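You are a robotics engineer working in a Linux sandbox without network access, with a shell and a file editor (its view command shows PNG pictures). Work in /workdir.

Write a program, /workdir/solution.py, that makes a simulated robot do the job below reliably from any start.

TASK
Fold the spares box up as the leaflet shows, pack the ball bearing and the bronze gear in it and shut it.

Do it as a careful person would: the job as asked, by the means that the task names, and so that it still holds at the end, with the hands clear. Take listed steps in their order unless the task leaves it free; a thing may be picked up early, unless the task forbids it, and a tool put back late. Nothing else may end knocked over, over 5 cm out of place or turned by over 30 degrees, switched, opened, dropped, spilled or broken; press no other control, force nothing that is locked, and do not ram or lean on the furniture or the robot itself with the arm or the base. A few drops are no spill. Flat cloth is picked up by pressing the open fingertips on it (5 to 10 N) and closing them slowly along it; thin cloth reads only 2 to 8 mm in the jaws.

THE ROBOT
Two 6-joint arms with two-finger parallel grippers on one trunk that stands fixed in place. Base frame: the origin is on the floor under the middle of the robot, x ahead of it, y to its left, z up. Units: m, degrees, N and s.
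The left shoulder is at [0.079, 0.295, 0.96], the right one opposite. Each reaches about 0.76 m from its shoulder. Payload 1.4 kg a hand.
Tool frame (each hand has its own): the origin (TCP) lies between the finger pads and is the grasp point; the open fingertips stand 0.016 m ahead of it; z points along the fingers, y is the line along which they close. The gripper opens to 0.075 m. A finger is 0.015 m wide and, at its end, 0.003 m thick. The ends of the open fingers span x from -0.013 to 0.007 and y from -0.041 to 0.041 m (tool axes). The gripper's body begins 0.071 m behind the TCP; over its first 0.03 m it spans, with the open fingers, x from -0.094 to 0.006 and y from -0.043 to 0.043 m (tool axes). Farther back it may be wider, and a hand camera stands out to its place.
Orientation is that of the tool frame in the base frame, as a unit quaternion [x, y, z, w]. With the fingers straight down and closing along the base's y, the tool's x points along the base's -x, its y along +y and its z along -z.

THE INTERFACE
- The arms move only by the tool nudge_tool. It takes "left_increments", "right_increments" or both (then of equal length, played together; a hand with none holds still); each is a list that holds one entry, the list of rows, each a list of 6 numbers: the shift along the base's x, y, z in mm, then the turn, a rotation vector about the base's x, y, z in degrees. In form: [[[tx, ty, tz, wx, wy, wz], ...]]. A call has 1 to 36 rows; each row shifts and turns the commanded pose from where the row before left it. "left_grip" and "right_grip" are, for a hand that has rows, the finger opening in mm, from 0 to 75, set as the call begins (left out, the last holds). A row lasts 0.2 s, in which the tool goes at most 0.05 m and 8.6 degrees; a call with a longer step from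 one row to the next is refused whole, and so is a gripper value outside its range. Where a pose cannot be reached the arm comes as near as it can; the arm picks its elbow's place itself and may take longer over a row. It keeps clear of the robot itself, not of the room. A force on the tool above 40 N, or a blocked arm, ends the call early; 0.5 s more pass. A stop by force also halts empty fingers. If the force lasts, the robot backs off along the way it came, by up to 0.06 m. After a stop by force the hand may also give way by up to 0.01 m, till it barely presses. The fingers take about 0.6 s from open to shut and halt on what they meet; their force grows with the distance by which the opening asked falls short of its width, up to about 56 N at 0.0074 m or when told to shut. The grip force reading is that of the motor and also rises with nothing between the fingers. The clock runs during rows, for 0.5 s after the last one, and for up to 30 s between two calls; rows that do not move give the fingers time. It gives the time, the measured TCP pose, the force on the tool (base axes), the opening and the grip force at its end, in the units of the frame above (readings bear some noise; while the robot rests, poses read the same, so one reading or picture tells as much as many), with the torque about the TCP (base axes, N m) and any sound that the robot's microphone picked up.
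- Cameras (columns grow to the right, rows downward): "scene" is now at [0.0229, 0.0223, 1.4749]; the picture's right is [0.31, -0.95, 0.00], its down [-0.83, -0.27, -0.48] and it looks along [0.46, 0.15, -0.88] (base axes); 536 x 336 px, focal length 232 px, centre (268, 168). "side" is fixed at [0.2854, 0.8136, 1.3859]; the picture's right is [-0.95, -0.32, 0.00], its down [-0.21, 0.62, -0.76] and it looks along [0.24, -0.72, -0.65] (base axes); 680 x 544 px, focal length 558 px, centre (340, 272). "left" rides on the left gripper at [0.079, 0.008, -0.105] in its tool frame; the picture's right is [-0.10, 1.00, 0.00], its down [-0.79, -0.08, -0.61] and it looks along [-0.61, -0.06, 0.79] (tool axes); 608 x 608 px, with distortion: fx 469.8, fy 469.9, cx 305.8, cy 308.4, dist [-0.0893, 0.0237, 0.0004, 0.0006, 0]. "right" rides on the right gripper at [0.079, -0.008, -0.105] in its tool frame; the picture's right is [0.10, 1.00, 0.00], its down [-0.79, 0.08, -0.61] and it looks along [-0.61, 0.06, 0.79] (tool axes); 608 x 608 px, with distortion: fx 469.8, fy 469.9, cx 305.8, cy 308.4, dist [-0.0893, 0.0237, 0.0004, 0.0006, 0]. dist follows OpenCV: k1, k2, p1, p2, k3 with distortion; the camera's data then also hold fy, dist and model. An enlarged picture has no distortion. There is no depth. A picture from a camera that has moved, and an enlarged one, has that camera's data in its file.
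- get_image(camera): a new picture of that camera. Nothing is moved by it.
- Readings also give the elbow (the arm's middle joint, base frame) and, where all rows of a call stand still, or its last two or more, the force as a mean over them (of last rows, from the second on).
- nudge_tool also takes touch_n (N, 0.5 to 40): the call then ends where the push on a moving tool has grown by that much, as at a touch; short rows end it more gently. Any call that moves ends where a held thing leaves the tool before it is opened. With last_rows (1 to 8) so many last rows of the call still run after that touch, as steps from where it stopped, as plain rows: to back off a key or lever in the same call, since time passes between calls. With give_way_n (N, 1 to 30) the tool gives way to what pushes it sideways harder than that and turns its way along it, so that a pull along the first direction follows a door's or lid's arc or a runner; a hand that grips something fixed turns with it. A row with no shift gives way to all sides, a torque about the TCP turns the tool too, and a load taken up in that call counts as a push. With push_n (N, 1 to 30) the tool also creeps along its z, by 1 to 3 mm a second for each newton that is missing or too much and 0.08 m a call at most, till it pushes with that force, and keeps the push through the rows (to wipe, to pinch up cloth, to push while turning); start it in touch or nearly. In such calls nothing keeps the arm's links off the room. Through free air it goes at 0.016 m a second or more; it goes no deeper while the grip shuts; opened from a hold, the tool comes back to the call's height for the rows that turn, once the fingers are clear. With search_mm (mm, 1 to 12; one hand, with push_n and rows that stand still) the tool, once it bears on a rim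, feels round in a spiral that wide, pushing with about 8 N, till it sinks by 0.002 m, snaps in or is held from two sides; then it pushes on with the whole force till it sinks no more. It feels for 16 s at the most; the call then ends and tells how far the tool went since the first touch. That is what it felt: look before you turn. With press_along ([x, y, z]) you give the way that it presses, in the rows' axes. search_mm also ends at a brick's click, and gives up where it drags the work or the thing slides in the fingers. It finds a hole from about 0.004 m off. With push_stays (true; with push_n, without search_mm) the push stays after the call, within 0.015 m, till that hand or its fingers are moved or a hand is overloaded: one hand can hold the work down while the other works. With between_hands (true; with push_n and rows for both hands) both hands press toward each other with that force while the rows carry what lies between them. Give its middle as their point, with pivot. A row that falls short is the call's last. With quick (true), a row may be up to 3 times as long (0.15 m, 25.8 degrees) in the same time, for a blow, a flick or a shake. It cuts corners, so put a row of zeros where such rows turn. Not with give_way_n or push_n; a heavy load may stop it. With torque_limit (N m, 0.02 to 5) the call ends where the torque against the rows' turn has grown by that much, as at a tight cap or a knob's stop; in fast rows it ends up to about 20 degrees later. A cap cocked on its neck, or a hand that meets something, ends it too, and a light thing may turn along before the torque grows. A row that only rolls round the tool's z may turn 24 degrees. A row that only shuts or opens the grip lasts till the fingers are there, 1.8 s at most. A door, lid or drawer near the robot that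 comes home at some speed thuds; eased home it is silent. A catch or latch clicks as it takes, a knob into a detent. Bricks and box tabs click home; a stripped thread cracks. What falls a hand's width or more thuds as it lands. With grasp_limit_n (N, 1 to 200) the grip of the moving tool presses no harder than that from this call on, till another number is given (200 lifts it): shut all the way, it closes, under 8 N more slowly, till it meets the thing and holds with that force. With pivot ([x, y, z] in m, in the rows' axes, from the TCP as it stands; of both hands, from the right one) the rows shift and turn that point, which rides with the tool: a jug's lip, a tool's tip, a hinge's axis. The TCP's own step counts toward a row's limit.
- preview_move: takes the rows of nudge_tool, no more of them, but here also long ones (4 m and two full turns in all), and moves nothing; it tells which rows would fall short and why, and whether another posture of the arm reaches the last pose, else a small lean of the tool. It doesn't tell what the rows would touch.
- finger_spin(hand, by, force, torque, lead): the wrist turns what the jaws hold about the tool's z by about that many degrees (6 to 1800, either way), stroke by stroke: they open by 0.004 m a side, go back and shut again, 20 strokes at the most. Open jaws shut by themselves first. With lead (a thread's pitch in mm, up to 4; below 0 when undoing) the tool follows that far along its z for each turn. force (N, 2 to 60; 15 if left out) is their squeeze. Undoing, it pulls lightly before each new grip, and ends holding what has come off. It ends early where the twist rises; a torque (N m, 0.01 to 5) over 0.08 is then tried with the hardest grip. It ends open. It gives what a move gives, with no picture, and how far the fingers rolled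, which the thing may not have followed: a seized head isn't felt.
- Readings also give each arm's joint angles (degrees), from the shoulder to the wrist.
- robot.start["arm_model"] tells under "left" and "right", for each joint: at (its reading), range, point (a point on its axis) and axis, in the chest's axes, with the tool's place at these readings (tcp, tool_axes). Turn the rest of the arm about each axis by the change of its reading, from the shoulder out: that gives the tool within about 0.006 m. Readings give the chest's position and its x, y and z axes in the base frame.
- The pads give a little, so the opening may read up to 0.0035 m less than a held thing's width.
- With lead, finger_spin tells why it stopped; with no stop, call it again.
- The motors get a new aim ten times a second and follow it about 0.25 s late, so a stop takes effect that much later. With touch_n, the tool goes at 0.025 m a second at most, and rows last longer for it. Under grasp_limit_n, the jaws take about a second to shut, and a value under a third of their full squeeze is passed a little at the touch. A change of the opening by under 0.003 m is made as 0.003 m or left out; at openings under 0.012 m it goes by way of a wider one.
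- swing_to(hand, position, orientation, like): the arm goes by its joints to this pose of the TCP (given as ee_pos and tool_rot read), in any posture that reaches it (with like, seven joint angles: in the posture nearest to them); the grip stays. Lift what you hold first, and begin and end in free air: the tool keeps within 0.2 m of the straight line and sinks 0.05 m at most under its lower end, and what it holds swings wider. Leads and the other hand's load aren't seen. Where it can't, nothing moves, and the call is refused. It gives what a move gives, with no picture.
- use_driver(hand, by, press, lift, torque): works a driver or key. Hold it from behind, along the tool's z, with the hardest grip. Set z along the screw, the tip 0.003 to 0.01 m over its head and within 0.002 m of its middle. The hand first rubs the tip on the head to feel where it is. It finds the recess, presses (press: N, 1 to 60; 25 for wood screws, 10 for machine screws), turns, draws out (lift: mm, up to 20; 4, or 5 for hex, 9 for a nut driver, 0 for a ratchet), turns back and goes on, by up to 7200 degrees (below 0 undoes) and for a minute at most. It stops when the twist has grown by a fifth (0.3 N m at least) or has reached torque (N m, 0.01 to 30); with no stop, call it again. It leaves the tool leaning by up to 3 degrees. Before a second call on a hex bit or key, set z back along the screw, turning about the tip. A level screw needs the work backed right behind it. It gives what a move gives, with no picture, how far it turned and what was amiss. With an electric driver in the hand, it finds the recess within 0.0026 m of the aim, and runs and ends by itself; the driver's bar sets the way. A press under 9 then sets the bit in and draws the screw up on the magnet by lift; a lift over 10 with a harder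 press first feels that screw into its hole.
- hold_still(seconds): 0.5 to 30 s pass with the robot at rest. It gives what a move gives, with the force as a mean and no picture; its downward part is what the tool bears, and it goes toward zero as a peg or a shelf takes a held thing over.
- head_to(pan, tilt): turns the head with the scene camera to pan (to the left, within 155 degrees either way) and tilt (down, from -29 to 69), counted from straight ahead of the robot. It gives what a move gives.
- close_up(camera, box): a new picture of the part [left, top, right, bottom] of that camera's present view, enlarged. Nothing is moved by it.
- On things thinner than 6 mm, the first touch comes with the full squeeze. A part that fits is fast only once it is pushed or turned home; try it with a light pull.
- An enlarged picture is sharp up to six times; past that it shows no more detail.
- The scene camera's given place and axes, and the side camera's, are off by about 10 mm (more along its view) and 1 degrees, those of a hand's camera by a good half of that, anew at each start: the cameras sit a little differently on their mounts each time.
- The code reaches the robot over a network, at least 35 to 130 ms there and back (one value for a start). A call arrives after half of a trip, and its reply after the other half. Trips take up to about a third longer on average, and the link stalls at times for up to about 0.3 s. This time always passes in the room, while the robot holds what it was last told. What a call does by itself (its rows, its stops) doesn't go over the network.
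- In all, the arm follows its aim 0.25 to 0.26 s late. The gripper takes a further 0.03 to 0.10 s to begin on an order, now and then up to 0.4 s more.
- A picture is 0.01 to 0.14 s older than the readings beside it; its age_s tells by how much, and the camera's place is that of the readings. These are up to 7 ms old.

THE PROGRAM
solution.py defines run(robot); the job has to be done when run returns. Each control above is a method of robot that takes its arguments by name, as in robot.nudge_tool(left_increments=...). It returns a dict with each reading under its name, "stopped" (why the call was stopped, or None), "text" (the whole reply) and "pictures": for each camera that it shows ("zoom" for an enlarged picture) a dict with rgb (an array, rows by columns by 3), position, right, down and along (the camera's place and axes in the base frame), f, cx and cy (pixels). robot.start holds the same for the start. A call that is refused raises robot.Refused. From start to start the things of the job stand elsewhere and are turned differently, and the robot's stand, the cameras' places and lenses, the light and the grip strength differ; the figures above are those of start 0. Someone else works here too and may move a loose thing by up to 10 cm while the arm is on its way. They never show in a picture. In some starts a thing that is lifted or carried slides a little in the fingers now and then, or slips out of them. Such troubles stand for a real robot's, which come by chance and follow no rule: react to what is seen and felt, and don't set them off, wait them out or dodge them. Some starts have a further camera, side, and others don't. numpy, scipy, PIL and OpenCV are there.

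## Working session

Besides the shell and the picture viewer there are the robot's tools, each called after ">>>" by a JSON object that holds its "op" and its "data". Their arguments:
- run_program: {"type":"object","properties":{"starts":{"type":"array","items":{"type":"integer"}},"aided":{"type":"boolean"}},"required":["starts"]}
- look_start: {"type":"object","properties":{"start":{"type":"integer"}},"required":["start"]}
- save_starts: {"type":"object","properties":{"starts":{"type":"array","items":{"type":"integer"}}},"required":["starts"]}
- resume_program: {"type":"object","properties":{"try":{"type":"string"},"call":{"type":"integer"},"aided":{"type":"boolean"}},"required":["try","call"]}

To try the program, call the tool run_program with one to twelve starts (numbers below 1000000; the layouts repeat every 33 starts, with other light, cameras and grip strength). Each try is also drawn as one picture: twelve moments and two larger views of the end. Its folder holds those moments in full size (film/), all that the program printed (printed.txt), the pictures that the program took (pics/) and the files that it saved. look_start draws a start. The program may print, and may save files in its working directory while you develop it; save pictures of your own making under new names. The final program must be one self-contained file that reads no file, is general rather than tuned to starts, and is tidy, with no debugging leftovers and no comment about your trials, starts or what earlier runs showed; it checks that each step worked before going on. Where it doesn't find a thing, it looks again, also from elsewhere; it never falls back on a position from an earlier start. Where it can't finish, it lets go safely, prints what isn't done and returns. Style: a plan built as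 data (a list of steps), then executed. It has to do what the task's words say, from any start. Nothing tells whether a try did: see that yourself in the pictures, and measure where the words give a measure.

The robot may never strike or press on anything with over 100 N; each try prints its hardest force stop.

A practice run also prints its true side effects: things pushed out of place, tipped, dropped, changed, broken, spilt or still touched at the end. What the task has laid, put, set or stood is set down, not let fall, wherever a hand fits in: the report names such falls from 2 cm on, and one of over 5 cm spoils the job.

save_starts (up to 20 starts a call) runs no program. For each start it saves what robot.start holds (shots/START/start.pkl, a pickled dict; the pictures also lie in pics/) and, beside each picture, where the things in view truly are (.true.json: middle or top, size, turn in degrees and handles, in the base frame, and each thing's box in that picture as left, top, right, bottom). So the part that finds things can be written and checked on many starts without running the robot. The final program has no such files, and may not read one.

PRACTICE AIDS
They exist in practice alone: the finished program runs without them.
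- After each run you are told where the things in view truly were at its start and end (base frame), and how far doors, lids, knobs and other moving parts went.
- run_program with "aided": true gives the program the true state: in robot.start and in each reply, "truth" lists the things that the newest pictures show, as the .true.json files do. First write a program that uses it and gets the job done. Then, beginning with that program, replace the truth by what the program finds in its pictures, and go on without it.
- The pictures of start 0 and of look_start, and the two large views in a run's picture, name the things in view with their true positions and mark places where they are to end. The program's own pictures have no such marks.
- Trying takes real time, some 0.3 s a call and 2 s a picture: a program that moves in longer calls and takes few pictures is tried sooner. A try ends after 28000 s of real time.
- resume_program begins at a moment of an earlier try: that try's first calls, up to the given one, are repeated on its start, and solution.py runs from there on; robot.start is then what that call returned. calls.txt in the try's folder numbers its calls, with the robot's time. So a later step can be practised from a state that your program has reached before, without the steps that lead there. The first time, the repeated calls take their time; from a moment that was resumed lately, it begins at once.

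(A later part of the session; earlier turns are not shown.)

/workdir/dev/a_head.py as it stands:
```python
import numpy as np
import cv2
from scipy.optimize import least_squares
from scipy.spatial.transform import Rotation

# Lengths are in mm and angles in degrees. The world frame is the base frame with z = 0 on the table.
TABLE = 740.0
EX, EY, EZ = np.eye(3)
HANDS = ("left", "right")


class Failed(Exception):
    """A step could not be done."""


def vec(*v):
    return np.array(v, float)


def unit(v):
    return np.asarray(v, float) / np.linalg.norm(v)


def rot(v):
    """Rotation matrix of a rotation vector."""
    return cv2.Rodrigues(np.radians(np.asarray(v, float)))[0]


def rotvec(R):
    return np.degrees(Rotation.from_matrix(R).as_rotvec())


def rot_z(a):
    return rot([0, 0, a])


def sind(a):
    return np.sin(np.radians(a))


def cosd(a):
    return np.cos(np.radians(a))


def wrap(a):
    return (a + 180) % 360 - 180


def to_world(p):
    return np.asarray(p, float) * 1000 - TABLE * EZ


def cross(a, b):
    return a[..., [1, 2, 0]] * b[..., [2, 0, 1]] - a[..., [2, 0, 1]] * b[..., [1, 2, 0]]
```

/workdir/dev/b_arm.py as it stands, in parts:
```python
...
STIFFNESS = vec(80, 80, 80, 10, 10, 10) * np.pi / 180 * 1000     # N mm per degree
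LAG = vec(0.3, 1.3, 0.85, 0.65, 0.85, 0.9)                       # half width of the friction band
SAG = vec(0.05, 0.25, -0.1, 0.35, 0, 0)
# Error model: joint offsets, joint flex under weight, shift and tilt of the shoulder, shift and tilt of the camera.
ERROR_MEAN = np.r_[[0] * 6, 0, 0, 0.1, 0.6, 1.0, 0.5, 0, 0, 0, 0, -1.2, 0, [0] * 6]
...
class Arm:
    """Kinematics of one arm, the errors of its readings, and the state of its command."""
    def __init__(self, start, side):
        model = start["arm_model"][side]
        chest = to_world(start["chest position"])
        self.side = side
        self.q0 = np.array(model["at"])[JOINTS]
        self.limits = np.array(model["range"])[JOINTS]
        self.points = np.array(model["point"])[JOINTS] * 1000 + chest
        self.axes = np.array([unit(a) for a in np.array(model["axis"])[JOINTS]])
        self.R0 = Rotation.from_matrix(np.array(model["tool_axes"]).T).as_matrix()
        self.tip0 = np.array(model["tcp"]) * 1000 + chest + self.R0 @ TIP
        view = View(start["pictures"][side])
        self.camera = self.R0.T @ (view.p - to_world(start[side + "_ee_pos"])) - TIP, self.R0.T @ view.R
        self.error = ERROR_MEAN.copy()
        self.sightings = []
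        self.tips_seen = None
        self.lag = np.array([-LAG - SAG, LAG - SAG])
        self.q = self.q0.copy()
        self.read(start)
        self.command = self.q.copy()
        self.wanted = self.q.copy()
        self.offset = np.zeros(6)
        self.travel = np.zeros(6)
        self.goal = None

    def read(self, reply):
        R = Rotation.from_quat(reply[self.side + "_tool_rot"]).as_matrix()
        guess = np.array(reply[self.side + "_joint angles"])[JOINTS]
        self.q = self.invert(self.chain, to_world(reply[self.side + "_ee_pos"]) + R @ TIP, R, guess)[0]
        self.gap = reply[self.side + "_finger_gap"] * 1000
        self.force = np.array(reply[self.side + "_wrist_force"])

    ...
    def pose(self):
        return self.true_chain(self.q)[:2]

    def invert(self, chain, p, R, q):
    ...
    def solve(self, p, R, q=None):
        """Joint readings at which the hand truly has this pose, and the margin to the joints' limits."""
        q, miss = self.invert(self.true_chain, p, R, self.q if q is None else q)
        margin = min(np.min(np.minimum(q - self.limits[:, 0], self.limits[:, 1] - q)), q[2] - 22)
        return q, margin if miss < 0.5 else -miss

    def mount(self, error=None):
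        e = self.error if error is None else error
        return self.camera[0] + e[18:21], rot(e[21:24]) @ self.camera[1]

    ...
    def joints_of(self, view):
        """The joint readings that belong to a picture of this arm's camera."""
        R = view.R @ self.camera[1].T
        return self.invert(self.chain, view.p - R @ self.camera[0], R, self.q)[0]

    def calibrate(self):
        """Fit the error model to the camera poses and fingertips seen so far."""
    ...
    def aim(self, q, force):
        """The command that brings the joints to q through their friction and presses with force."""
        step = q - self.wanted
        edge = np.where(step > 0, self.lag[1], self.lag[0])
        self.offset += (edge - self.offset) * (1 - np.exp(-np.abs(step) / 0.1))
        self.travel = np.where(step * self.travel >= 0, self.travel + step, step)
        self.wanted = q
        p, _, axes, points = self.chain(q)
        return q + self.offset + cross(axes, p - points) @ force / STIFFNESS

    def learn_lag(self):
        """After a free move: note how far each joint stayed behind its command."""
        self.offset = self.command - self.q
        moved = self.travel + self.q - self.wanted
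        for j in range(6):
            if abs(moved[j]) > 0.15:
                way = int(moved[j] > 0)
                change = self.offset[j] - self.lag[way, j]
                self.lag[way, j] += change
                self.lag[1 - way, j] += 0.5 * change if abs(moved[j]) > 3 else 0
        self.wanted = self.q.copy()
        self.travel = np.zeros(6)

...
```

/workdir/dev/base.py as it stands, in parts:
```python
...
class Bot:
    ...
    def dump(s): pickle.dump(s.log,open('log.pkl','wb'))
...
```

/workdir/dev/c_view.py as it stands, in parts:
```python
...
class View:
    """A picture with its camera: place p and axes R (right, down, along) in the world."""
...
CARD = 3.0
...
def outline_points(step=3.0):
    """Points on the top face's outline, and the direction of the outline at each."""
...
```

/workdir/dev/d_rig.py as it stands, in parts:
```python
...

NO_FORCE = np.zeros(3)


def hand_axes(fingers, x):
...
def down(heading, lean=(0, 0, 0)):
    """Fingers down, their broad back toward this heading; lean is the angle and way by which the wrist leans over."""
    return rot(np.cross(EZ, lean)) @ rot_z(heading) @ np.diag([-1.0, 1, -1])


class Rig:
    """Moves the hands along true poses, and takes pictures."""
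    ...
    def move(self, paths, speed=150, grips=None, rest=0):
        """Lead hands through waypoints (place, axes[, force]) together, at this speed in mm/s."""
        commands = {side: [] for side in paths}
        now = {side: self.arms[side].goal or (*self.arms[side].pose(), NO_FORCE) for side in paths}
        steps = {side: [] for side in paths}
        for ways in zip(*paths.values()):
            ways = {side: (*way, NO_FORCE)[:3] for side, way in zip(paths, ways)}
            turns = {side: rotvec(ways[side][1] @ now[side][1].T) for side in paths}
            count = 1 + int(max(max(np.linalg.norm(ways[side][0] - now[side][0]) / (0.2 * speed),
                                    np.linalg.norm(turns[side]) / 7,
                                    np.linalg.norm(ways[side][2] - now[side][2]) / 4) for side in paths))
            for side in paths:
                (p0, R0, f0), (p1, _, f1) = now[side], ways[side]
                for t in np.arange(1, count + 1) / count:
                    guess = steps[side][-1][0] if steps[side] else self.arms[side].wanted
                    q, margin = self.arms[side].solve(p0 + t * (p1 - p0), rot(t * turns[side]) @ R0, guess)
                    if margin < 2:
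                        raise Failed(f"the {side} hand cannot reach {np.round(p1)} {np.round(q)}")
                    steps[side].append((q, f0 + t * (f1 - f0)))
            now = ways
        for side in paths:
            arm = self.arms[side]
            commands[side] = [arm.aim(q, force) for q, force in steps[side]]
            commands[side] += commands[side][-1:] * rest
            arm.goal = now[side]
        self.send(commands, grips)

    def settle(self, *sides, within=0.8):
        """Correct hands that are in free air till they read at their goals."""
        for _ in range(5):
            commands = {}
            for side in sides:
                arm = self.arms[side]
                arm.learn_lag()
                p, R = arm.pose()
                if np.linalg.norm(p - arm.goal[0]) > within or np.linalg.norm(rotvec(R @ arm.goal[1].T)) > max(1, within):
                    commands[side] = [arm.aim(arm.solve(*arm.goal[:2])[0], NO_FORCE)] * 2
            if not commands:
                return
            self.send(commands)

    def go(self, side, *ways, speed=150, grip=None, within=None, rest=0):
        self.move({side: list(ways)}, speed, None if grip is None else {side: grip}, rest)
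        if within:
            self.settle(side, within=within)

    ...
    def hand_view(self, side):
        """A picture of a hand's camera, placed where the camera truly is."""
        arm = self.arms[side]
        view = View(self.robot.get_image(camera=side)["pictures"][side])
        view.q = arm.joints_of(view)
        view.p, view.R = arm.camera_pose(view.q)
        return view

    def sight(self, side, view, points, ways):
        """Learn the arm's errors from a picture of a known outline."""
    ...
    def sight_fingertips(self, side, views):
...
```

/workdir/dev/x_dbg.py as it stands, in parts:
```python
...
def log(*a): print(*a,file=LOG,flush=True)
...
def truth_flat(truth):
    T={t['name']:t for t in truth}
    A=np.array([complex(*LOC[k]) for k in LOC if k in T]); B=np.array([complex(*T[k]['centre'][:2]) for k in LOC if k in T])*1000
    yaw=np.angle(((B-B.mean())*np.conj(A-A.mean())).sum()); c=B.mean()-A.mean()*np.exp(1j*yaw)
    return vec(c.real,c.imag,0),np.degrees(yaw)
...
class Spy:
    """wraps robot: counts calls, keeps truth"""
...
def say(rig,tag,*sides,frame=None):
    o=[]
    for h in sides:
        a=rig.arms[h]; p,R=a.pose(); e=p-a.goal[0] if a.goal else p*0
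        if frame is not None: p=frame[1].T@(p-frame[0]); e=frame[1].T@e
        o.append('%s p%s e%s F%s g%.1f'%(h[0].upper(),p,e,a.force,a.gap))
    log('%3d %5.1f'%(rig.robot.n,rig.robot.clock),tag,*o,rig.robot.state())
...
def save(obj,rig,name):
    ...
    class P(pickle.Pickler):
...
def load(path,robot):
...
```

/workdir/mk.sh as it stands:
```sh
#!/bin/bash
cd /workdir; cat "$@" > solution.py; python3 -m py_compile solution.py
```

```bash
cd /workdir; python3 - <<'E'
import re
s=open('dev/b_arm.py').read()
s=s.replace("""LAG = vec(0.3, 1.3, 0.85, 0.65, 0.85, 0.9)                       # half width of the friction band
SAG = vec(0.05, 0.25, -0.1, 0.35, 0, 0)
""","""LAG = np.array([[-0.65, -1.8, -0.9, -0.8, -0.9, -0.9],            # command minus angle of a joint that creeps down
                [0.6, 1.2, 0.9, 0.8, 0.9, 0.9]])                  # and of one that creeps up
PLAY = vec(0.16, 0.04, 0, 0.05, 0.1, 0.12)                        # how far a link trails its motor
""")
s=s.replace("self.lag = np.array([-LAG - SAG, LAG - SAG])","self.lag = LAG.copy()\n        self.slack = np.zeros(6)")
s=s.replace("R, guess)[0]\n        self.gap","R, guess)[0]\n        self.q -= PLAY * self.slack\n        self.gap")
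s=s.replace("return self.invert(self.chain, view.p - R @ self.camera[0], R, self.q)[0]","return self.invert(self.chain, view.p - R @ self.camera[0], R, self.q)[0] - PLAY * self.slack")
s=s.replace("""        self.offset += (edge - self.offset) * (1 - np.exp(-np.abs(step) / 0.1))
""","""        share = 1 - np.exp(-np.abs(step) / 0.08)
        self.offset += (edge - self.offset) * share
        self.slack += (np.sign(step) - self.slack) * share
""")
a=s.index("        for j in range(6):\n            if abs(moved"); b=s.index("        self.wanted = self.q.copy()\n        self.travel = np.zeros(6)\n\n    def row_to")
s=s[:a]+"""        for j in range(6):
            way = int(moved[j] > 0)
            change = self.offset[j] - self.lag[way, j]
            if abs(moved[j]) > 0.2 or abs(self.travel[j]) > 0.1 and change * self.travel[j] > 0:
                self.lag[way, j] += 0.5 * change
        self.lag = np.clip(self.lag, LAG - 1, LAG + 1)
"""+s[b:]
open('dev/b_arm.py','w').write(s)
s=open('dev/d_rig.py').read()
s=s.replace("""        for ways in zip(*paths.values()):
""","""        legs = list(zip(*paths.values()))
        for ways in legs:
            last = ways is legs[-1]
""")
s=s.replace("""                for t in np.arange(1, count + 1) / count:""","""                for t in np.r_[np.arange(1, count), count - (EASE if last else EASE[-1:])] / count:""")
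s=s.replace("NO_FORCE = np.zeros(3)\n","NO_FORCE = np.zeros(3)\nEASE = vec(0.35, 0.1, 0.02, 0)         # what is left of a move's last step after each of its closing rows\n")
s=s.replace("def settle(self, *sides, within=0.8)","def settle(self, *sides, within=1.0)")
open('dev/d_rig.py','w').write(s)
E
cat > an17.py <<'E'
import pickle
for f in 'a_head','b_arm','c_view','d_rig': exec(open(f'dev/{f}.py').read())
d=pickle.load(open(f'shots/3/start.pkl','rb')); a=Arm(d,'right'); a.error[:]=0
for z in(0,60,150):
  for hd in(0,60,100):
    o=[]
    for lean in(-20,-10,0,10,20,30,45,60):
        ok=[]
        q=np.array([0,40,80,50,90,0.])
        for r in range(150,800,10):
            qq,m=a.solve(vec(60+r,-300,z),down(hd,vec(-lean,0,0)),q)
            if m>4: ok.append(r); q=qq
        o.append('%d:%s'%(lean,(ok[0],ok[-1]) if ok else None))
    print(z,hd,*o)
E
python3 an17.py
```

```text
0 0 -20:(150, 390) -10:(150, 440) 0:(150, 480) 10:(150, 530) 20:(170, 570) 30:(210, 620) 45:(280, 680) 60:(360, 730)
0 60 -20:(150, 410) -10:(150, 460) 0:(150, 500) 10:(150, 550) 20:(180, 590) 30:(230, 640) 45:(290, 690) 60:(380, 730)
0 100 -20:(150, 430) -10:(150, 490) 0:(150, 530) 10:(170, 580) 20:(210, 620) 30:(260, 660) 45:(300, 710) 60:(420, 740)
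60 0 -20:(150, 370) -10:(150, 430) 0:(150, 480) 10:(150, 520) 20:(150, 570) 30:(170, 610) 45:(260, 680) 60:(330, 730)
60 60 -20:(150, 380) -10:(150, 440) 0:(150, 500) 10:(150, 540) 20:(150, 590) 30:(200, 630) 45:(280, 690) 60:(330, 740)
60 100 -20:(150, 400) -10:(150, 470) 0:(150, 520) 10:(150, 570) 20:(170, 620) 30:(240, 660) 45:(310, 710) 60:(360, 750)
150 0 -20:(150, 290) -10:(150, 370) 0:(150, 440) 10:(150, 490) 20:(150, 540) 30:(150, 590) 45:(150, 660) 60:(260, 720)
150 60 -20:(150, 300) -10:(150, 380) 0:(150, 460) 10:(150, 510) 20:(150, 560) 30:(150, 610) 45:(150, 680) 60:(150, 730)
150 100 -20:(150, 310) -10:(150, 410) 0:(150, 490) 10:(150, 550) 20:(150, 590) 30:(150, 640) 45:(150, 700) 60:(330, 750)
```

```bash
cd /workdir; cat > dev/e4.py <<'E'
def run(robot):
    robot=Spy(robot); rig=Rig(robot); rig.side=View(robot.start['pictures']['side'])
    c,yaw=truth_flat(robot.start['truth']); Rb=rot_z(yaw); P,W=outline_points(); P=c+P@Rb.T; W=W@Rb.T
    rig.c,rig.yaw=c,yaw
    home={'left':vec(300,380,170),'right':vec(280,-340,170)}
    rig.move({h:[(home[h],down(0))] for h in HANDS}); rig.settle(*HANDS,within=3)
    for h in HANDS:
        a=rig.arms[h]; views=[]; s=-1 if h=='left' else 1
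        for dx,dy,z,hd,lean in [(0,0,110,20,(-10,-10,0)),(-20,40,70,60,(-10,-15,0)),(10,-70,80,-10,(-15,0,0)),(-60,0,60,90,(0,-15,0)),(30,0,60,90,(-20,-20,0)),(-40,-30,60,-30,(0,0,0)),(-40,0,50,30,(0,-10,0))]:
            n0=robot.n
            rig.go(h,(vec(c[0]+dx,c[1]+dy*s,z),down(hd*s,vec(lean[0],lean[1]*s,0)))); e0=a.pose()[0]-a.goal[0]
            rig.settle(h); e1=a.pose()[0]-a.goal[0]
            v=rig.hand_view(h); p0=v.p+v.R@(a.mount()[1].T@-a.mount()[0]); views.append(v); ok=rig.sight(h,v,P,W)
            log(h,robot.n-n0-1,e0,e1,ok,'surprise',v.p+v.R@(a.mount()[1].T@-a.mount()[0])-p0)
            if len(views)==3: log('tips',rig.sight_fingertips(h,views))
            a.calibrate(); a.goal=None
        log(np.array2string(a.error,precision=2)); log(a.lag.ravel())
        for x,y in[(0,0),(-160,0)]:
            p=c+Rb@[x*np.sign(cosd(yaw)),y,0]
            rig.go(h,(p+20*EZ,down(60*s)),grip=0,within=1); say(rig,'above',h)
            rig.go(h,(p+(CARD if x==0 else 0)*EZ,down(60*s)),speed=30); say(rig,'touch',h)
            for F in(3,6,12):
                rig.go(h,(a.goal[0],a.goal[1],-F*EZ),rest=2); say(rig,'F%d'%F,h)
            rig.go(h,a.goal[:2],(p+40*EZ,down(60*s))); say(rig,'up',h)
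        rig.go(h,(a.goal[0]+60*EZ,down(60*s)),(home[h],down(0)),within=3)
    save(rig,rig,'cal')
E
cat > L <<'E'
#!/bin/bash
d=$(ls -d /workdir/runs/* | tail -${2:-1} | head -1); echo $d; cat $d/log.txt | tail -${1:-60} | cut -c1-190
E
chmod +x L; echo 'LIB="dev/a_head.py dev/b_arm.py dev/c_view.py dev/d_rig.py dev/x_dbg.py"' > env.sh; . env.sh; ./mk.sh $LIB dev/e4.py
```

```text
(no output)
```

>>> {"op": "run_program", "data": {"starts": [6], "aided": true}}

```text
start 6: the program crashed; ended at 145 s after 109 calls; force stops 0; side effects: none; picture: runs/009_start6/film.png
truly, at the start (base frame, m): spares box middle [0.448, 0.044, 0.741], turned -16.0 degrees; ball bearing middle [0.58, -0.178, 0.749], turned -97.0 degrees; spares box inside top [0.449, 0.046, 0.743], turned -16.0 degrees; bronze gear middle [0.361, -0.182, 0.748], turned 30.0 degrees; spares box left side middle [0.353, 0.072, 0.741], turned to 0.0 degrees (shut 90.0, open 0.0); spares box left back ear middle [0.382, 0.167, 0.741], turned to 0.0 degrees (shut 90.0, open 0.0); spares box inner wall middle [0.406, -0.101, 0.741], turned to 0.0 degrees (shut 90.0, open 0.0); spares box left front ear middle [0.325, -0.026, 0.741], turned to -0.0 degrees (shut 90.0, open 0.0); spares box wall top middle [0.413, -0.076, 0.741], turned to -0.0 degrees (shut 90.0, open 0.0); spares box front wall middle [0.42, -0.051, 0.741], turned to -0.0 degrees (shut 90.0, open 0.0); spares box back wall middle [0.477, 0.139, 0.741], turned to -0.0 degrees (shut 90.0, open 0.0); spares box left lid wing middle [0.419, 0.257, 0.741], turned to 0.0 degrees (shut 90.0, open 0.0); spares box right front ear middle [0.515, -0.082, 0.741], turned to -0.0 degrees (shut 90.0, open 0.0); spares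 box lid middle [0.503, 0.229, 0.741], turned to 0.0 degrees (shut 90.0, open 0.0); spares box right side middle [0.544, 0.016, 0.741], turned to 0.0 degrees (shut 90.0, open 0.0); spares box right back ear middle [0.571, 0.111, 0.741], turned to 0.0 degrees (shut 90.0, open 0.0)
truly, at the end (base frame, m): spares box middle [0.448, 0.044, 0.741], turned -16.0 degrees; ball bearing middle [0.58, -0.178, 0.749], turned -97.0 degrees; spares box inside top [0.449, 0.046, 0.743], turned -16.0 degrees; bronze gear middle [0.361, -0.182, 0.748], turned 30.0 degrees; spares box left side middle [0.353, 0.072, 0.742], turned to 0.0 degrees (shut 90.0, open 0.0); spares box front wall middle [0.42, -0.051, 0.742], turned to 0.0 degrees (shut 90.0, open 0.0); spares box left front ear middle [0.325, -0.026, 0.742], turned to 0.0 degrees (shut 90.0, open 0.0); spares box wall top middle [0.413, -0.076, 0.742], turned to -0.0 degrees (shut 90.0, open 0.0); spares box back wall middle [0.477, 0.139, 0.742], turned to 0.0 degrees (shut 90.0, open 0.0); spares box left back ear middle [0.382, 0.167, 0.742], turned to 0.0 degrees (shut 90.0, open 0.0); spares box right side middle [0.544, 0.016, 0.742], turned to 0.0 degrees (shut 90.0, open 0.0); spares box inner wall middle [0.406, -0.101, 0.742], turned to -0.0 degrees (shut 90.0, open 0.0); spares box right front ear middle [0.515, -0.082, 0.742], turned to 0.0 degrees (shut 90.0, open 0.0); spares box right back ear middle [0.571, 0.111, 0.742], turned to 0.0 degrees (shut 90.0, open 0.0); spares box lid middle [0.503, 0.229, 0.742], turned to -0.0 degrees (shut 90.0, open 0.0); spares box left lid wing middle [0.419, 0.257, 0.742], turned to 0.0 degrees (shut 90.0, open 0.0)
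truly, parts that move: spares box left side turns from 90 (shut) to 0 (open) degrees: 0 at the start, 0 to 0 on the way, 0 at the end; spares box left back ear turns from 90 (shut) to 0 (open) degrees: 0 at the start, 0 to 0 on the way, 0 at the end; spares box inner wall turns from 90 (shut) to 0 (open) degrees: 0 at the start, 0 to 0 on the way, -0 at the end; spares box left front ear turns from 90 (shut) to 0 (open) degrees: -0 at the start, -0 to -0 on the way, 0 at the end; spares box wall top turns from 90 (shut) to 0 (open) degrees: -0 at the start, -0 to -0 on the way, -0 at the end; spares box front wall turns from 90 (shut) to 0 (open) degrees: -0 at the start, -0 to -0 on the way, 0 at the end; spares box back wall turns from 90 (shut) to 0 (open) degrees: -0 at the start, -0 to -0 on the way, 0 at the end; spares box left lid wing turns from 90 (shut) to 0 (open) degrees: 0 at the start, 0 to 0 on the way, 0 at the end
Traceback (most recent call last):
  File "solution.py", line 567, in run
    rig.go(h,(p+20*EZ,down(60*s)),grip=0,within=1); say(rig,'above',h)
    ~~~~~~^^^^^^^^^^^^^^^^^^^^^^^^^^^^^^^^^^^^^^^^
  File "solution.py", line 440, in go
    self.move({side: list(ways)}, speed, None if grip is None else {side: grip}, rest)
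    ~~~~~~~~~^^^^^^^^^^^^^^^^^^^^^^^^^^^^^^^^^^^^^^^^^^^^^^^^^^^^^^^^^^^^^^^^^^^^^^^^^
  File "solution.py", line 415, in move
    raise Failed(f"the {side} hand cannot reach {np.round(p1)} {np.round(q)}")
<run_path>.Failed: the right hand cannot reach [449.  44.  20.] [39. 81. 14. 84. 82.  5.]
```

```bash
cd /workdir; ./L
```

```text
/workdir/runs/009_start6
left 3 [-0.6 -1.5  3. ] [ 0.7  0.2 -0.4] True surprise [ -1.5  -1.5 -16. ]
left 6 [-0.9  0.7 -2.8] [0.6 0.1 1.2] True surprise [ 0.3  1.  -0.7]
left 6 [ 3.6 -2.   1.9] [ 0.8 -0.4  2.3] True surprise [1.1 2.1 0.5]
tips True
left 6 [4.4 1.2 5. ] [-2.   2.  -0.9] True surprise [ 0.9  1.5 -0. ]
left 5 [1.9 0.3 2.3] [-0.4 -0.  -0.9] True surprise [ 1.   0.5 -0.3]
left 6 [ 4.5 -2.7 -1.6] [-3.3  2.2 -3.3] True surprise [-1.  -0.9  0.4]
left 5 [ 0.8 -0.1  6.6] [-0.3  0.1 -0.9] True surprise [-0.5  1.2  0.2]
[-0.27  0.27  0.16 -0.63 -2.96  2.73  0.    0.05  0.08  0.41  1.1   0.5  -0.39  4.78 -1.17  0.19 -1.39  0.63  1.05 -0.29  9.01 -0.18  0.61  0.05]
[-0.2 -1.5 -0.8 -0.7 -1.2 -0.7  0.6  1.4 -0.1  0.3  0.9  0.8]
 49  61.8 above L p[448.2  43.3  19.8] e[-0.3 -0.6 -0.2] F[-2.7  2.8  1.3] g0.0 box [448, 44, 1] -16.0
 50  63.5 touch L p[447.9  43.9   6.7] e[-0.6  0.   3.7] F[-0.2  0.3  0.5] g0.0 box [448, 44, 1] -16.0
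 51  65.3 F3 L p[447.   44.2   3.5] e[-1.5  0.3  0.5] F[-0.3 -0.4  6.5] g0.0 box [448, 44, 1] -16.0
 52  67.1 F6 L p[446.7  44.1   3.1] e[-1.8  0.2  0.1] F[-0.2 -0.8  9.8] g0.0 box [448, 44, 1] -16.0
 53  69.0 F12 L p[445.6  43.2   2.1] e[-3.  -0.7 -0.9] F[-2.8  2.2 14.6] g0.0 box [448, 44, 1] -16.0
 54  71.4 up L p[446.9  45.3  31. ] e[-1.6  1.4 -9. ] F[-1.2 -0.9 -1.1] g0.0 box [448, 44, 1] -16.0
 58  76.6 above L p[294.4  89.3  19.3] e[-0.7  0.2 -0.7] F[ 1.6 -1.1 -0.7] g0.0 box [448, 44, 1] -16.0
 59  78.5 touch L p[292.6  91.4   1.8] e[-2.5  2.2  1.8] F[ 0.6 -0.2  6.6] g0.0 box [448, 44, 1] -16.0
 60  80.3 F3 L p[292.3  91.3   1.6] e[-2.8  2.1  1.6] F[ 0.5 -1.3 11.1] g0.0 box [448, 44, 1] -16.0
 61  82.0 F6 L p[292.1  91.3   1.4] e[-2.9  2.2  1.4] F[-0.1 -2.1 14.2] g0.0 box [448, 44, 1] -16.0
 62  84.0 F12 L p[291.2  90.7   1. ] e[-3.8  1.6  1. ] F[ 0.6  0.2 19.8] g0.0 box [448, 44, 1] -16.0
 63  86.6 up L p[298.2  86.4  41.7] e[ 3.1 -2.8  1.7] F[-0.4 -0.3 -1.1] g0.0 box [448, 44, 1] -16.0
right 2 [0.9 0.9 0.7] [-0.6  0.   0.5] True surprise [ 6.1 16.7  0.6]
right 6 [-0.3 -1.5  2.6] [-0.3 -0.2 -0.6] True surprise [-5.9  3.3  0.4]
right 6 [ 3.2  1.7 -4.2] [1.2 0.3 0.8] True surprise [-1.3  0.5 -0.3]
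tips True
right 6 [ 2.6 -1.5  8.1] [1.7 3.6 2.5] True surprise [ 1.6 -3.5  3.4]
right 6 [-0.9  1.7 -7.2] [ 0.6 -0.3 -1. ] True surprise [-0.5 -2.6  1.3]
right 6 [5.  2.8 0.9] [0.3 0.6 1. ] True surprise [-0.6  0.3 -1. ]
right 6 [-2.4 -1.   6.2] [-0.7 -0.7  0.2] True surprise [-2.9 -1.7 -0. ]
[  0.2    0.51  -0.6   -3.67   1.27  -0.41  -0.     0.03  -0.03   0.72   0.87   0.49 -16.47  -2.53  -1.54   0.24  -1.09   0.48  -9.29  -1.08   0.7   -0.84   0.09  -0.43]
[-0.6 -1.9 -0.6 -0.8 -0.2 -0.2  0.6  1.5  0.2 -0.2  0.7  0.2]
```

```bash
cd /workdir; cat > dev/e6.py <<'E'
def run(robot):
    robot=Spy(robot); rig=Rig(robot)
    c=vec(448,44,0)
    home={'left':vec(300,380,170),'right':vec(280,-340,170)}
    rig.move({h:[(home[h],down(0))] for h in HANDS}); rig.settle(*HANDS,within=3)
    np.set_printoptions(precision=2,floatmode='fixed',sign=' ')
    h='right'; a=rig.arms[h]; s=1
    send=rig.send
    def spy(cmds,g=None):
        q0=a.q.copy(); send(cmds,g); log('  mv',a.q-q0,'err',a.q-a.wanted,'off',a.command-a.q,(a.pose()[0]-a.goal[0]).round(1))
    rig.send=spy
    for dx,dy,z,hd,lean in [(0,0,110,20,(-10,-10,0)),(-20,40,70,60,(-10,-15,0)),(10,-70,80,-10,(-15,0,0)),(-60,0,60,90,(0,-15,0))]:
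        rig.go(h,(vec(c[0]+dx,c[1]+dy*s,z),down(hd*s,vec(lean[0],lean[1]*s,0)))); log(a.q)
        send({h:[a.command]*3}); log('  later',a.q-a.wanted)
        rig.settle(h)
E
. env.sh; ./mk.sh $LIB dev/e6.py
```

```text
(no output)
```

>>> {"op": "run_program", "data": {"starts": [6]}}

```text
start 6: the program ran to its end; ended at 36 s after 23 calls; force stops 0; side effects: none; picture: runs/010_start6/film.png
truly, at the start (base frame, m): spares box middle [0.448, 0.044, 0.741], turned -16.0 degrees; ball bearing middle [0.58, -0.178, 0.749], turned -97.0 degrees; spares box inside top [0.449, 0.046, 0.743], turned -16.0 degrees; bronze gear middle [0.361, -0.182, 0.748], turned 30.0 degrees; spares box left side middle [0.353, 0.072, 0.741], turned to 0.0 degrees (shut 90.0, open 0.0); spares box left back ear middle [0.382, 0.167, 0.741], turned to 0.0 degrees (shut 90.0, open 0.0); spares box inner wall middle [0.406, -0.101, 0.741], turned to 0.0 degrees (shut 90.0, open 0.0); spares box left front ear middle [0.325, -0.026, 0.741], turned to -0.0 degrees (shut 90.0, open 0.0); spares box wall top middle [0.413, -0.076, 0.741], turned to -0.0 degrees (shut 90.0, open 0.0); spares box front wall middle [0.42, -0.051, 0.741], turned to -0.0 degrees (shut 90.0, open 0.0); spares box back wall middle [0.477, 0.139, 0.741], turned to -0.0 degrees (shut 90.0, open 0.0); spares box left lid wing middle [0.419, 0.257, 0.741], turned to 0.0 degrees (shut 90.0, open 0.0); spares box right front ear middle [0.515, -0.082, 0.741], turned to -0.0 degrees (shut 90.0, open 0.0); spares box lid middle [0.503, 0.229, 0.741], turned to 0.0 degrees (shut 90.0, open 0.0); spares box right side middle [0.544, 0.016, 0.741], turned to 0.0 degrees (shut 90.0, open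 0.0); spares box right back ear middle [0.571, 0.111, 0.741], turned to 0.0 degrees (shut 90.0, open 0.0)
truly, at the end (base frame, m): spares box middle [0.448, 0.044, 0.741], turned -16.0 degrees; ball bearing middle [0.58, -0.178, 0.749], turned -97.0 degrees; spares box inside top [0.449, 0.046, 0.743], turned -16.0 degrees; bronze gear middle [0.361, -0.182, 0.748], turned 30.0 degrees; spares box left side middle [0.353, 0.072, 0.741], turned to 0.0 degrees (shut 90.0, open 0.0); spares box left front ear middle [0.325, -0.026, 0.741], turned to -0.0 degrees (shut 90.0, open 0.0); spares box front wall middle [0.42, -0.051, 0.741], turned to -0.0 degrees (shut 90.0, open 0.0); spares box left back ear middle [0.382, 0.167, 0.741], turned to 0.0 degrees (shut 90.0, open 0.0); spares box back wall middle [0.477, 0.139, 0.741], turned to -0.0 degrees (shut 90.0, open 0.0); spares box wall top middle [0.413, -0.076, 0.741], turned to -0.0 degrees (shut 90.0, open 0.0); spares box inner wall middle [0.406, -0.101, 0.741], turned to 0.0 degrees (shut 90.0, open 0.0); spares box right side middle [0.544, 0.016, 0.741], turned to 0.0 degrees (shut 90.0, open 0.0); spares box right front ear middle [0.515, -0.082, 0.741], turned to -0.0 degrees (shut 90.0, open 0.0); spares box right back ear middle [0.571, 0.111, 0.741], turned to 0.0 degrees (shut 90.0, open 0.0); spares box left lid wing middle [0.419, 0.257, 0.741], turned to 0.0 degrees (shut 90.0, open 0.0); spares box lid middle [0.503, 0.229, 0.741], turned to 0.0 degrees (shut 90.0, open 0.0)
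truly, parts that move: spares box left side turns from 90 (shut) to 0 (open) degrees: 0 at the start, 0 to 0 on the way, 0 at the end; spares box left back ear turns from 90 (shut) to 0 (open) degrees: 0 at the start, 0 to 0 on the way, 0 at the end; spares box inner wall turns from 90 (shut) to 0 (open) degrees: 0 at the start, 0 to 0 on the way, 0 at the end; spares box left front ear turns from 90 (shut) to 0 (open) degrees: -0 at the start, -0 to -0 on the way, -0 at the end; spares box wall top turns from 90 (shut) to 0 (open) degrees: -0 at the start, -0 to -0 on the way, -0 at the end; spares box front wall turns from 90 (shut) to 0 (open) degrees: -0 at the start, -0 to -0 on the way, -0 at the end; spares box back wall turns from 90 (shut) to 0 (open) degrees: -0 at the start, -0 to -0 on the way, -0 at the end; spares box left lid wing turns from 90 (shut) to 0 (open) degrees: 0 at the start, 0 to 0 on the way, 0 at the end
```

```bash
cd /workdir; ./L
```

```text
/workdir/runs/010_start6
  mv [ 47.78  57.44 -72.36   0.67  -2.27  28.14] err [ 0.03 -0.66  0.84 -0.42  0.04 -0.00] off [ 0.57  1.86 -1.74  1.22  0.87  0.90] [-0.50 -0.20  1.80]
[ 39.30  58.51  43.77  63.53  87.86  19.63]
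  later [ 0.02 -0.63  0.81 -0.32 -0.02 -0.01]
  mv [ 0.05  0.15 -0.05 -0.09 -0.00 -0.00] err [ 0.07 -0.48  0.74 -0.39 -0.02 -0.01] off [ 0.29  1.99 -2.04  1.36  0.95  0.92] [-0.90  0.20  0.70]
  mv [-0.14  0.53 -0.80  0.34  0.07  0.06] err [-0.07  0.05 -0.06 -0.05  0.05  0.04] off [-0.21  1.71 -1.61  1.02  0.89  0.88] [ 0.80 -0.30 -0.10]
  mv [  6.89  -0.54   9.74 -12.16  -1.78 -32.94] err [-0.01 -0.40  0.40  0.83  0.09 -0.12] off [ 0.60  1.60  0.47 -0.63 -0.99 -0.86] [-2.90 -3.70  1.10]
[ 46.09  58.67  52.63  51.72  86.10 -13.26]
  later [ 0.04 -0.38  0.54  0.78  0.05 -0.22]
  mv [-0.04  0.11 -0.24 -0.65 -0.10  0.17] err [-0.00 -0.27  0.31  0.13 -0.05 -0.05] off [ 0.08  2.00 -1.95 -0.32 -0.89  0.86] [-1.00 -0.90  0.80]
  mv [-0.06  0.37 -0.61  0.01 -0.03  0.04] err [-0.06  0.10 -0.31  0.14 -0.08 -0.01] off [ 0.17  1.77 -1.49 -0.41  0.04  0.89] [ 0.60  0.20  0.50]
  mv [-12.15  -9.73  17.88  -1.97  11.65  56.15] err [-0.13  1.17  0.11 -0.69 -0.15 -0.25] off [-0.56 -1.97  0.50  0.98  1.08  1.16] [ 0.10 -1.00 -9.60]
[ 33.89  49.43  69.81  49.06  97.58  43.00]
  later [-0.09  1.11  0.23 -0.76  0.06  0.12]
  mv [ 0.06 -0.49 -0.81  0.60 -0.22 -0.13] err [-0.03  0.62 -0.59 -0.16 -0.16 -0.01] off [ 0.22 -1.98 -0.94  0.83  0.07 -0.48] [ 1.90  1.50 -2.20]
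  mv [-0.04 -0.58  0.93 -0.04  0.12  0.09] err [-0.07  0.04  0.34 -0.19 -0.04  0.07] off [ 0.41 -1.71  0.14  0.95  0.82 -0.39] [-0.60 -1.00 -1.80]
  mv [ 0.08  0.11 -0.25  0.30  0.19  0.05] err [ 0.01  0.15  0.09  0.10  0.15  0.12] off [ 0.50 -1.84 -1.36  0.67  0.71 -0.80] [-0.80 -1.00 -1.60]
  mv [ 0.05  0.01 -0.41  0.08  0.04  0.02] err [ 0.06  0.16 -0.32  0.18  0.18  0.14] off [ 0.31 -1.87 -1.01  0.15 -0.43 -0.99] [ 0.60  0.40  0.10]
  mv [ 11.77  -0.36   2.63  -2.50 -18.56 -86.17] err [ 0.01 -1.22 -0.16 -0.32  0.68  0.23] off [ 0.56  1.42 -1.01  0.75 -1.10 -1.10] [  5.00   2.60  10.50]
[ 45.85  48.06  72.00  47.43  79.35 -42.78]
  later [ 0.05 -1.17 -0.26 -0.24  0.66  0.02]
  mv [-0.04  0.60  0.09  0.13 -0.50 -0.04] err [ 0.01 -0.58 -0.17 -0.11  0.16 -0.02] off [-0.00  1.36  0.44  0.66 -0.92 -0.86] [ 2.40  1.90  5.40]
  mv [ 0.04  0.16  0.08 -0.01  0.01  0.02] err [ 0.05 -0.42 -0.09 -0.12  0.17 -0.00] off [-0.12  1.49  0.48  0.74 -1.02 -0.68] [ 1.60  1.50  3.80]
  mv [-0.02  0.12 -0.16  0.17 -0.02 -0.11] err [ 0.03 -0.30 -0.26  0.05  0.15 -0.11] off [-0.39  1.58  0.70  0.58 -1.01 -0.56] [ 1.60  1.30  3.50]
  mv [-0.03  0.48  0.06 -0.02 -0.01 -0.15] err [-0.00  0.19 -0.19  0.03  0.14 -0.26] off [-0.45  1.25  0.63  0.36 -1.08  0.06] [ 0.90  0.00 -0.60]
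  mv [-0.04 -0.06  0.27 -0.14 -0.23  0.03] err [-0.04  0.12  0.08 -0.11 -0.09 -0.23] off [-0.39 -1.52  0.46  0.42 -0.93  0.17] [ 0.00 -0.30 -1.30]
```

```bash
cd /workdir; cat > dev/e7.py <<'E'
def run(robot):
    robot=Spy(robot); rig=Rig(robot); rng=np.random.default_rng(0); D=[]
    def sample(h):
        a=rig.arms[h]; s=-1 if h=='left' else 1
        while True:
            p=vec(rng.uniform(300,500),-s*rng.uniform(90,160) ,rng.uniform(50,110)); R=down(s*rng.uniform(0,90),vec(rng.uniform(-15,10),-s*rng.uniform(0,20),0))
            if h=='right': p[1]=-150-rng.uniform(0,50)
            if mode==h: p[1]=rng.uniform(-50,50)-s*20; p[0]=rng.uniform(330,480)
            elif mode: p[1]=-s*rng.uniform(230,280); p[0]=rng.uniform(300,420)
            q,m=a.solve(p,R)
            if m>10: return p,R
    for mode in('left','right'):
      for i in range(12):
        try: rig.move({h:[sample(h)] for h in HANDS})
        except Failed as e: log(e); continue
        for k in range(3):
            q0={h:a.q.copy() for h,a in rig.arms.items()}
            try: rig.move({h:[(a.goal[0]+rng.normal(0,7,3),rot(rng.normal(0,1.5,3))@a.goal[1])] for h,a in rig.arms.items()},speed=30)
            except Failed as e: log(e); continue
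            D.append({h:(q0[h],a.q.copy(),a.command.copy(),a.wanted.copy()) for h,a in rig.arms.items()})
      rig.move({'left':[(vec(330,300,120),down(0))],'right':[(vec(330,-250,120),down(0))]})
    pickle.dump(D,open('d.pkl','wb'))
E
. env.sh; ./mk.sh $LIB dev/e7.py
```

```text
(no output)
```

>>> {"op": "run_program", "data": {"starts": [9,18]}}

```text
start 9: the program ran to its end; ended at 198 s after 98 calls; force stops 0; side effects: none; picture: runs/011_start9/film.png
truly, at the start (base frame, m): spares box middle [0.549, 0.197, 0.741], turned 155.0 degrees; ball bearing middle [0.542, -0.206, 0.749], turned -13.0 degrees; spares box inside top [0.548, 0.195, 0.743], turned 155.0 degrees; bronze gear middle [0.522, -0.433, 0.748], turned 104.0 degrees; priming bung middle [0.48, 0.505, 0.756], turned -90.0 degrees; spares box right front ear middle [0.503, 0.331, 0.741], turned to -0.0 degrees (shut 90.0, open 0.0); black thumb nut middle [0.545, 0.473, 0.747], turned -90.0 degrees; black thumb nut middle [0.545, 0.535, 0.747], turned -90.0 degrees; spares box right side middle [0.459, 0.239, 0.741], turned to 0.0 degrees (shut 90.0, open 0.0); pump cover middle [0.53, 0.65, 0.748], turned -90.0 degrees; pump vane middle [0.615, 0.468, 0.758], turned 0.0 degrees; spares box right back ear middle [0.417, 0.15, 0.741], turned to 0.0 degrees (shut 90.0, open 0.0); pump vane middle [0.615, 0.51, 0.758], turned 0.0 degrees; pump vane middle [0.615, 0.552, 0.758], turned 0.0 degrees; spares box wall top middle [0.602, 0.31, 0.741], turned to -0.0 degrees (shut 90.0, open 0.0); spares box front wall middle [0.591, 0.286, 0.741], turned to -0.0 degrees (shut 90.0, open 0.0)
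truly, at the end (base frame, m): spares box middle [0.549, 0.197, 0.741], turned 155.0 degrees; ball bearing middle [0.542, -0.206, 0.749], turned -13.0 degrees; spares box inside top [0.548, 0.195, 0.743], turned 155.0 degrees; bronze gear middle [0.522, -0.433, 0.748], turned 104.0 degrees; spares box right side middle [0.459, 0.239, 0.741], turned to 0.0 degrees (shut 90.0, open 0.0); spares box right back ear middle [0.417, 0.15, 0.741], turned to 0.0 degrees (shut 90.0, open 0.0); spares box right front ear middle [0.503, 0.331, 0.741], turned to -0.0 degrees (shut 90.0, open 0.0); spares box lid flap middle [0.428, -0.059, 0.741], turned to 0.0 degrees (shut 90.0, open 0.0); priming bung middle [0.48, 0.505, 0.756], turned -90.0 degrees; spares box right lid wing middle [0.384, 0.057, 0.741], turned to 0.0 degrees (shut 90.0, open 0.0); spares box front wall middle [0.591, 0.286, 0.741], turned to -0.0 degrees (shut 90.0, open 0.0); spares box back wall middle [0.506, 0.107, 0.741], turned to -0.0 degrees (shut 90.0, open 0.0); black thumb nut middle [0.545, 0.473, 0.747], turned -90.0 degrees; spares box wall top middle [0.602, 0.31, 0.741], turned to -0.0 degrees (shut 90.0, open 0.0); spares box inner wall middle [0.613, 0.333, 0.741], turned to 0.0 degrees (shut 90.0, open 0.0); spares box lid middle [0.466, 0.022, 0.741], turned to -0.0 degrees (shut 90.0, open 0.0)
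truly, parts that move: spares box right front ear turns from 90 (shut) to 0 (open) degrees: -0 at the start, -0 to -0 on the way, -0 at the end; spares box right side turns from 90 (shut) to 0 (open) degrees: 0 at the start, 0 to 0 on the way, 0 at the end; spares box right back ear turns from 90 (shut) to 0 (open) degrees: 0 at the start, 0 to 0 on the way, 0 at the end; spares box wall top turns from 90 (shut) to 0 (open) degrees: -0 at the start, -0 to -0 on the way, -0 at the end; spares box front wall turns from 90 (shut) to 0 (open) degrees: -0 at the start, -0 to -0 on the way, -0 at the end; spares box lid turns from 90 (shut) to 0 (open) degrees: -0 at the start, -0 to -0 on the way, -0 at the end; spares box right lid wing turns from 90 (shut) to 0 (open) degrees: 0 at the start, 0 to 0 on the way, 0 at the end; spares box back wall turns from 90 (shut) to 0 (open) degrees: -0 at the start, -0 to -0 on the way, -0 at the end

start 18: the program ran to its end; ended at 207 s after 98 calls; force stops 0; side effects: none; picture: runs/011_start18/film.png
truly, at the start (base frame, m): spares box middle [0.5, 0.192, 0.741], turned 144.0 degrees; ball bearing middle [0.533, -0.286, 0.749], turned -53.0 degrees; spares box inside top [0.499, 0.19, 0.743], turned 144.0 degrees; bronze gear middle [0.555, -0.136, 0.748], turned -84.0 degrees; priming bung middle [0.38, 0.655, 0.756], turned -90.0 degrees; black thumb nut middle [0.445, 0.623, 0.747], turned -90.0 degrees; spares box right front ear middle [0.48, 0.332, 0.741], turned to -0.0 degrees (shut 90.0, open 0.0); black thumb nut middle [0.445, 0.685, 0.747], turned -90.0 degrees; spares box right side middle [0.42, 0.25, 0.741], turned to 0.0 degrees (shut 90.0, open 0.0); pump vane middle [0.515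, 0.618, 0.758], turned 0.0 degrees; spares box right back ear middle [0.362, 0.17, 0.741], turned to 0.0 degrees (shut 90.0, open 0.0); pump vane middle [0.59, 0.618, 0.758], turned 0.0 degrees; pump cover middle [0.43, 0.8, 0.748], turned -90.0 degrees; spares box front wall middle [0.559, 0.272, 0.741], turned to -0.0 degrees (shut 90.0, open 0.0)
truly, at the end (base frame, m): spares box middle [0.5, 0.192, 0.741], turned 144.0 degrees; ball bearing middle [0.533, -0.286, 0.749], turned -53.0 degrees; spares box inside top [0.499, 0.19, 0.743], turned 144.0 degrees; bronze gear middle [0.555, -0.136, 0.748], turned -84.0 degrees; spares box right side middle [0.42, 0.25, 0.741], turned to 0.0 degrees (shut 90.0, open 0.0); spares box right back ear middle [0.362, 0.17, 0.741], turned to 0.0 degrees (shut 90.0, open 0.0); spares box right front ear middle [0.48, 0.332, 0.741], turned to -0.0 degrees (shut 90.0, open 0.0); spares box lid flap middle [0.334, -0.037, 0.741], turned to 0.0 degrees (shut 90.0, open 0.0); spares box right lid wing middle [0.313, 0.085, 0.741], turned to 0.0 degrees (shut 90.0, open 0.0); spares box back wall middle [0.442, 0.111, 0.741], turned to -0.0 degrees (shut 90.0, open 0.0); spares box front wall middle [0.559, 0.272, 0.741], turned to -0.0 degrees (shut 90.0, open 0.0); spares box wall top middle [0.574, 0.293, 0.741], turned to 0.0 degrees (shut 90.0, open 0.0); spares box inner wall middle [0.589, 0.314, 0.741], turned to 0.0 degrees (shut 90.0, open 0.0); spares box left lid wing middle [0.457, -0.019, 0.741], turned to 0.0 degrees (shut 90.0, open 0.0); spares box lid middle [0.387, 0.035, 0.741], turned to 0.0 degrees (shut 90.0, open 0.0); spares box left side middle [0.581, 0.134, 0.741], turned to -0.0 degrees (shut 90.0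, open 0.0)
truly, parts that move: spares box right front ear turns from 90 (shut) to 0 (open) degrees: -0 at the start, -0 to -0 on the way, -0 at the end; spares box right side turns from 90 (shut) to 0 (open) degrees: 0 at the start, 0 to 0 on the way, 0 at the end; spares box right back ear turns from 90 (shut) to 0 (open) degrees: 0 at the start, 0 to 0 on the way, 0 at the end; spares box front wall turns from 90 (shut) to 0 (open) degrees: -0 at the start, -0 to -0 on the way, -0 at the end; spares box lid turns from 90 (shut) to 0 (open) degrees: 0 at the start, 0 to 0 on the way, 0 at the end; spares box left lid wing turns from 90 (shut) to 0 (open) degrees: 0 at the start, 0 to 0 on the way, 0 at the end; spares box back wall turns from 90 (shut) to 0 (open) degrees: -0 at the start, -0 to -0 on the way, -0 at the end; spares box left back ear turns from 90 (shut) to 0 (open) degrees: 0 at the start, 0 to 0 on the way, 0 at the end
```

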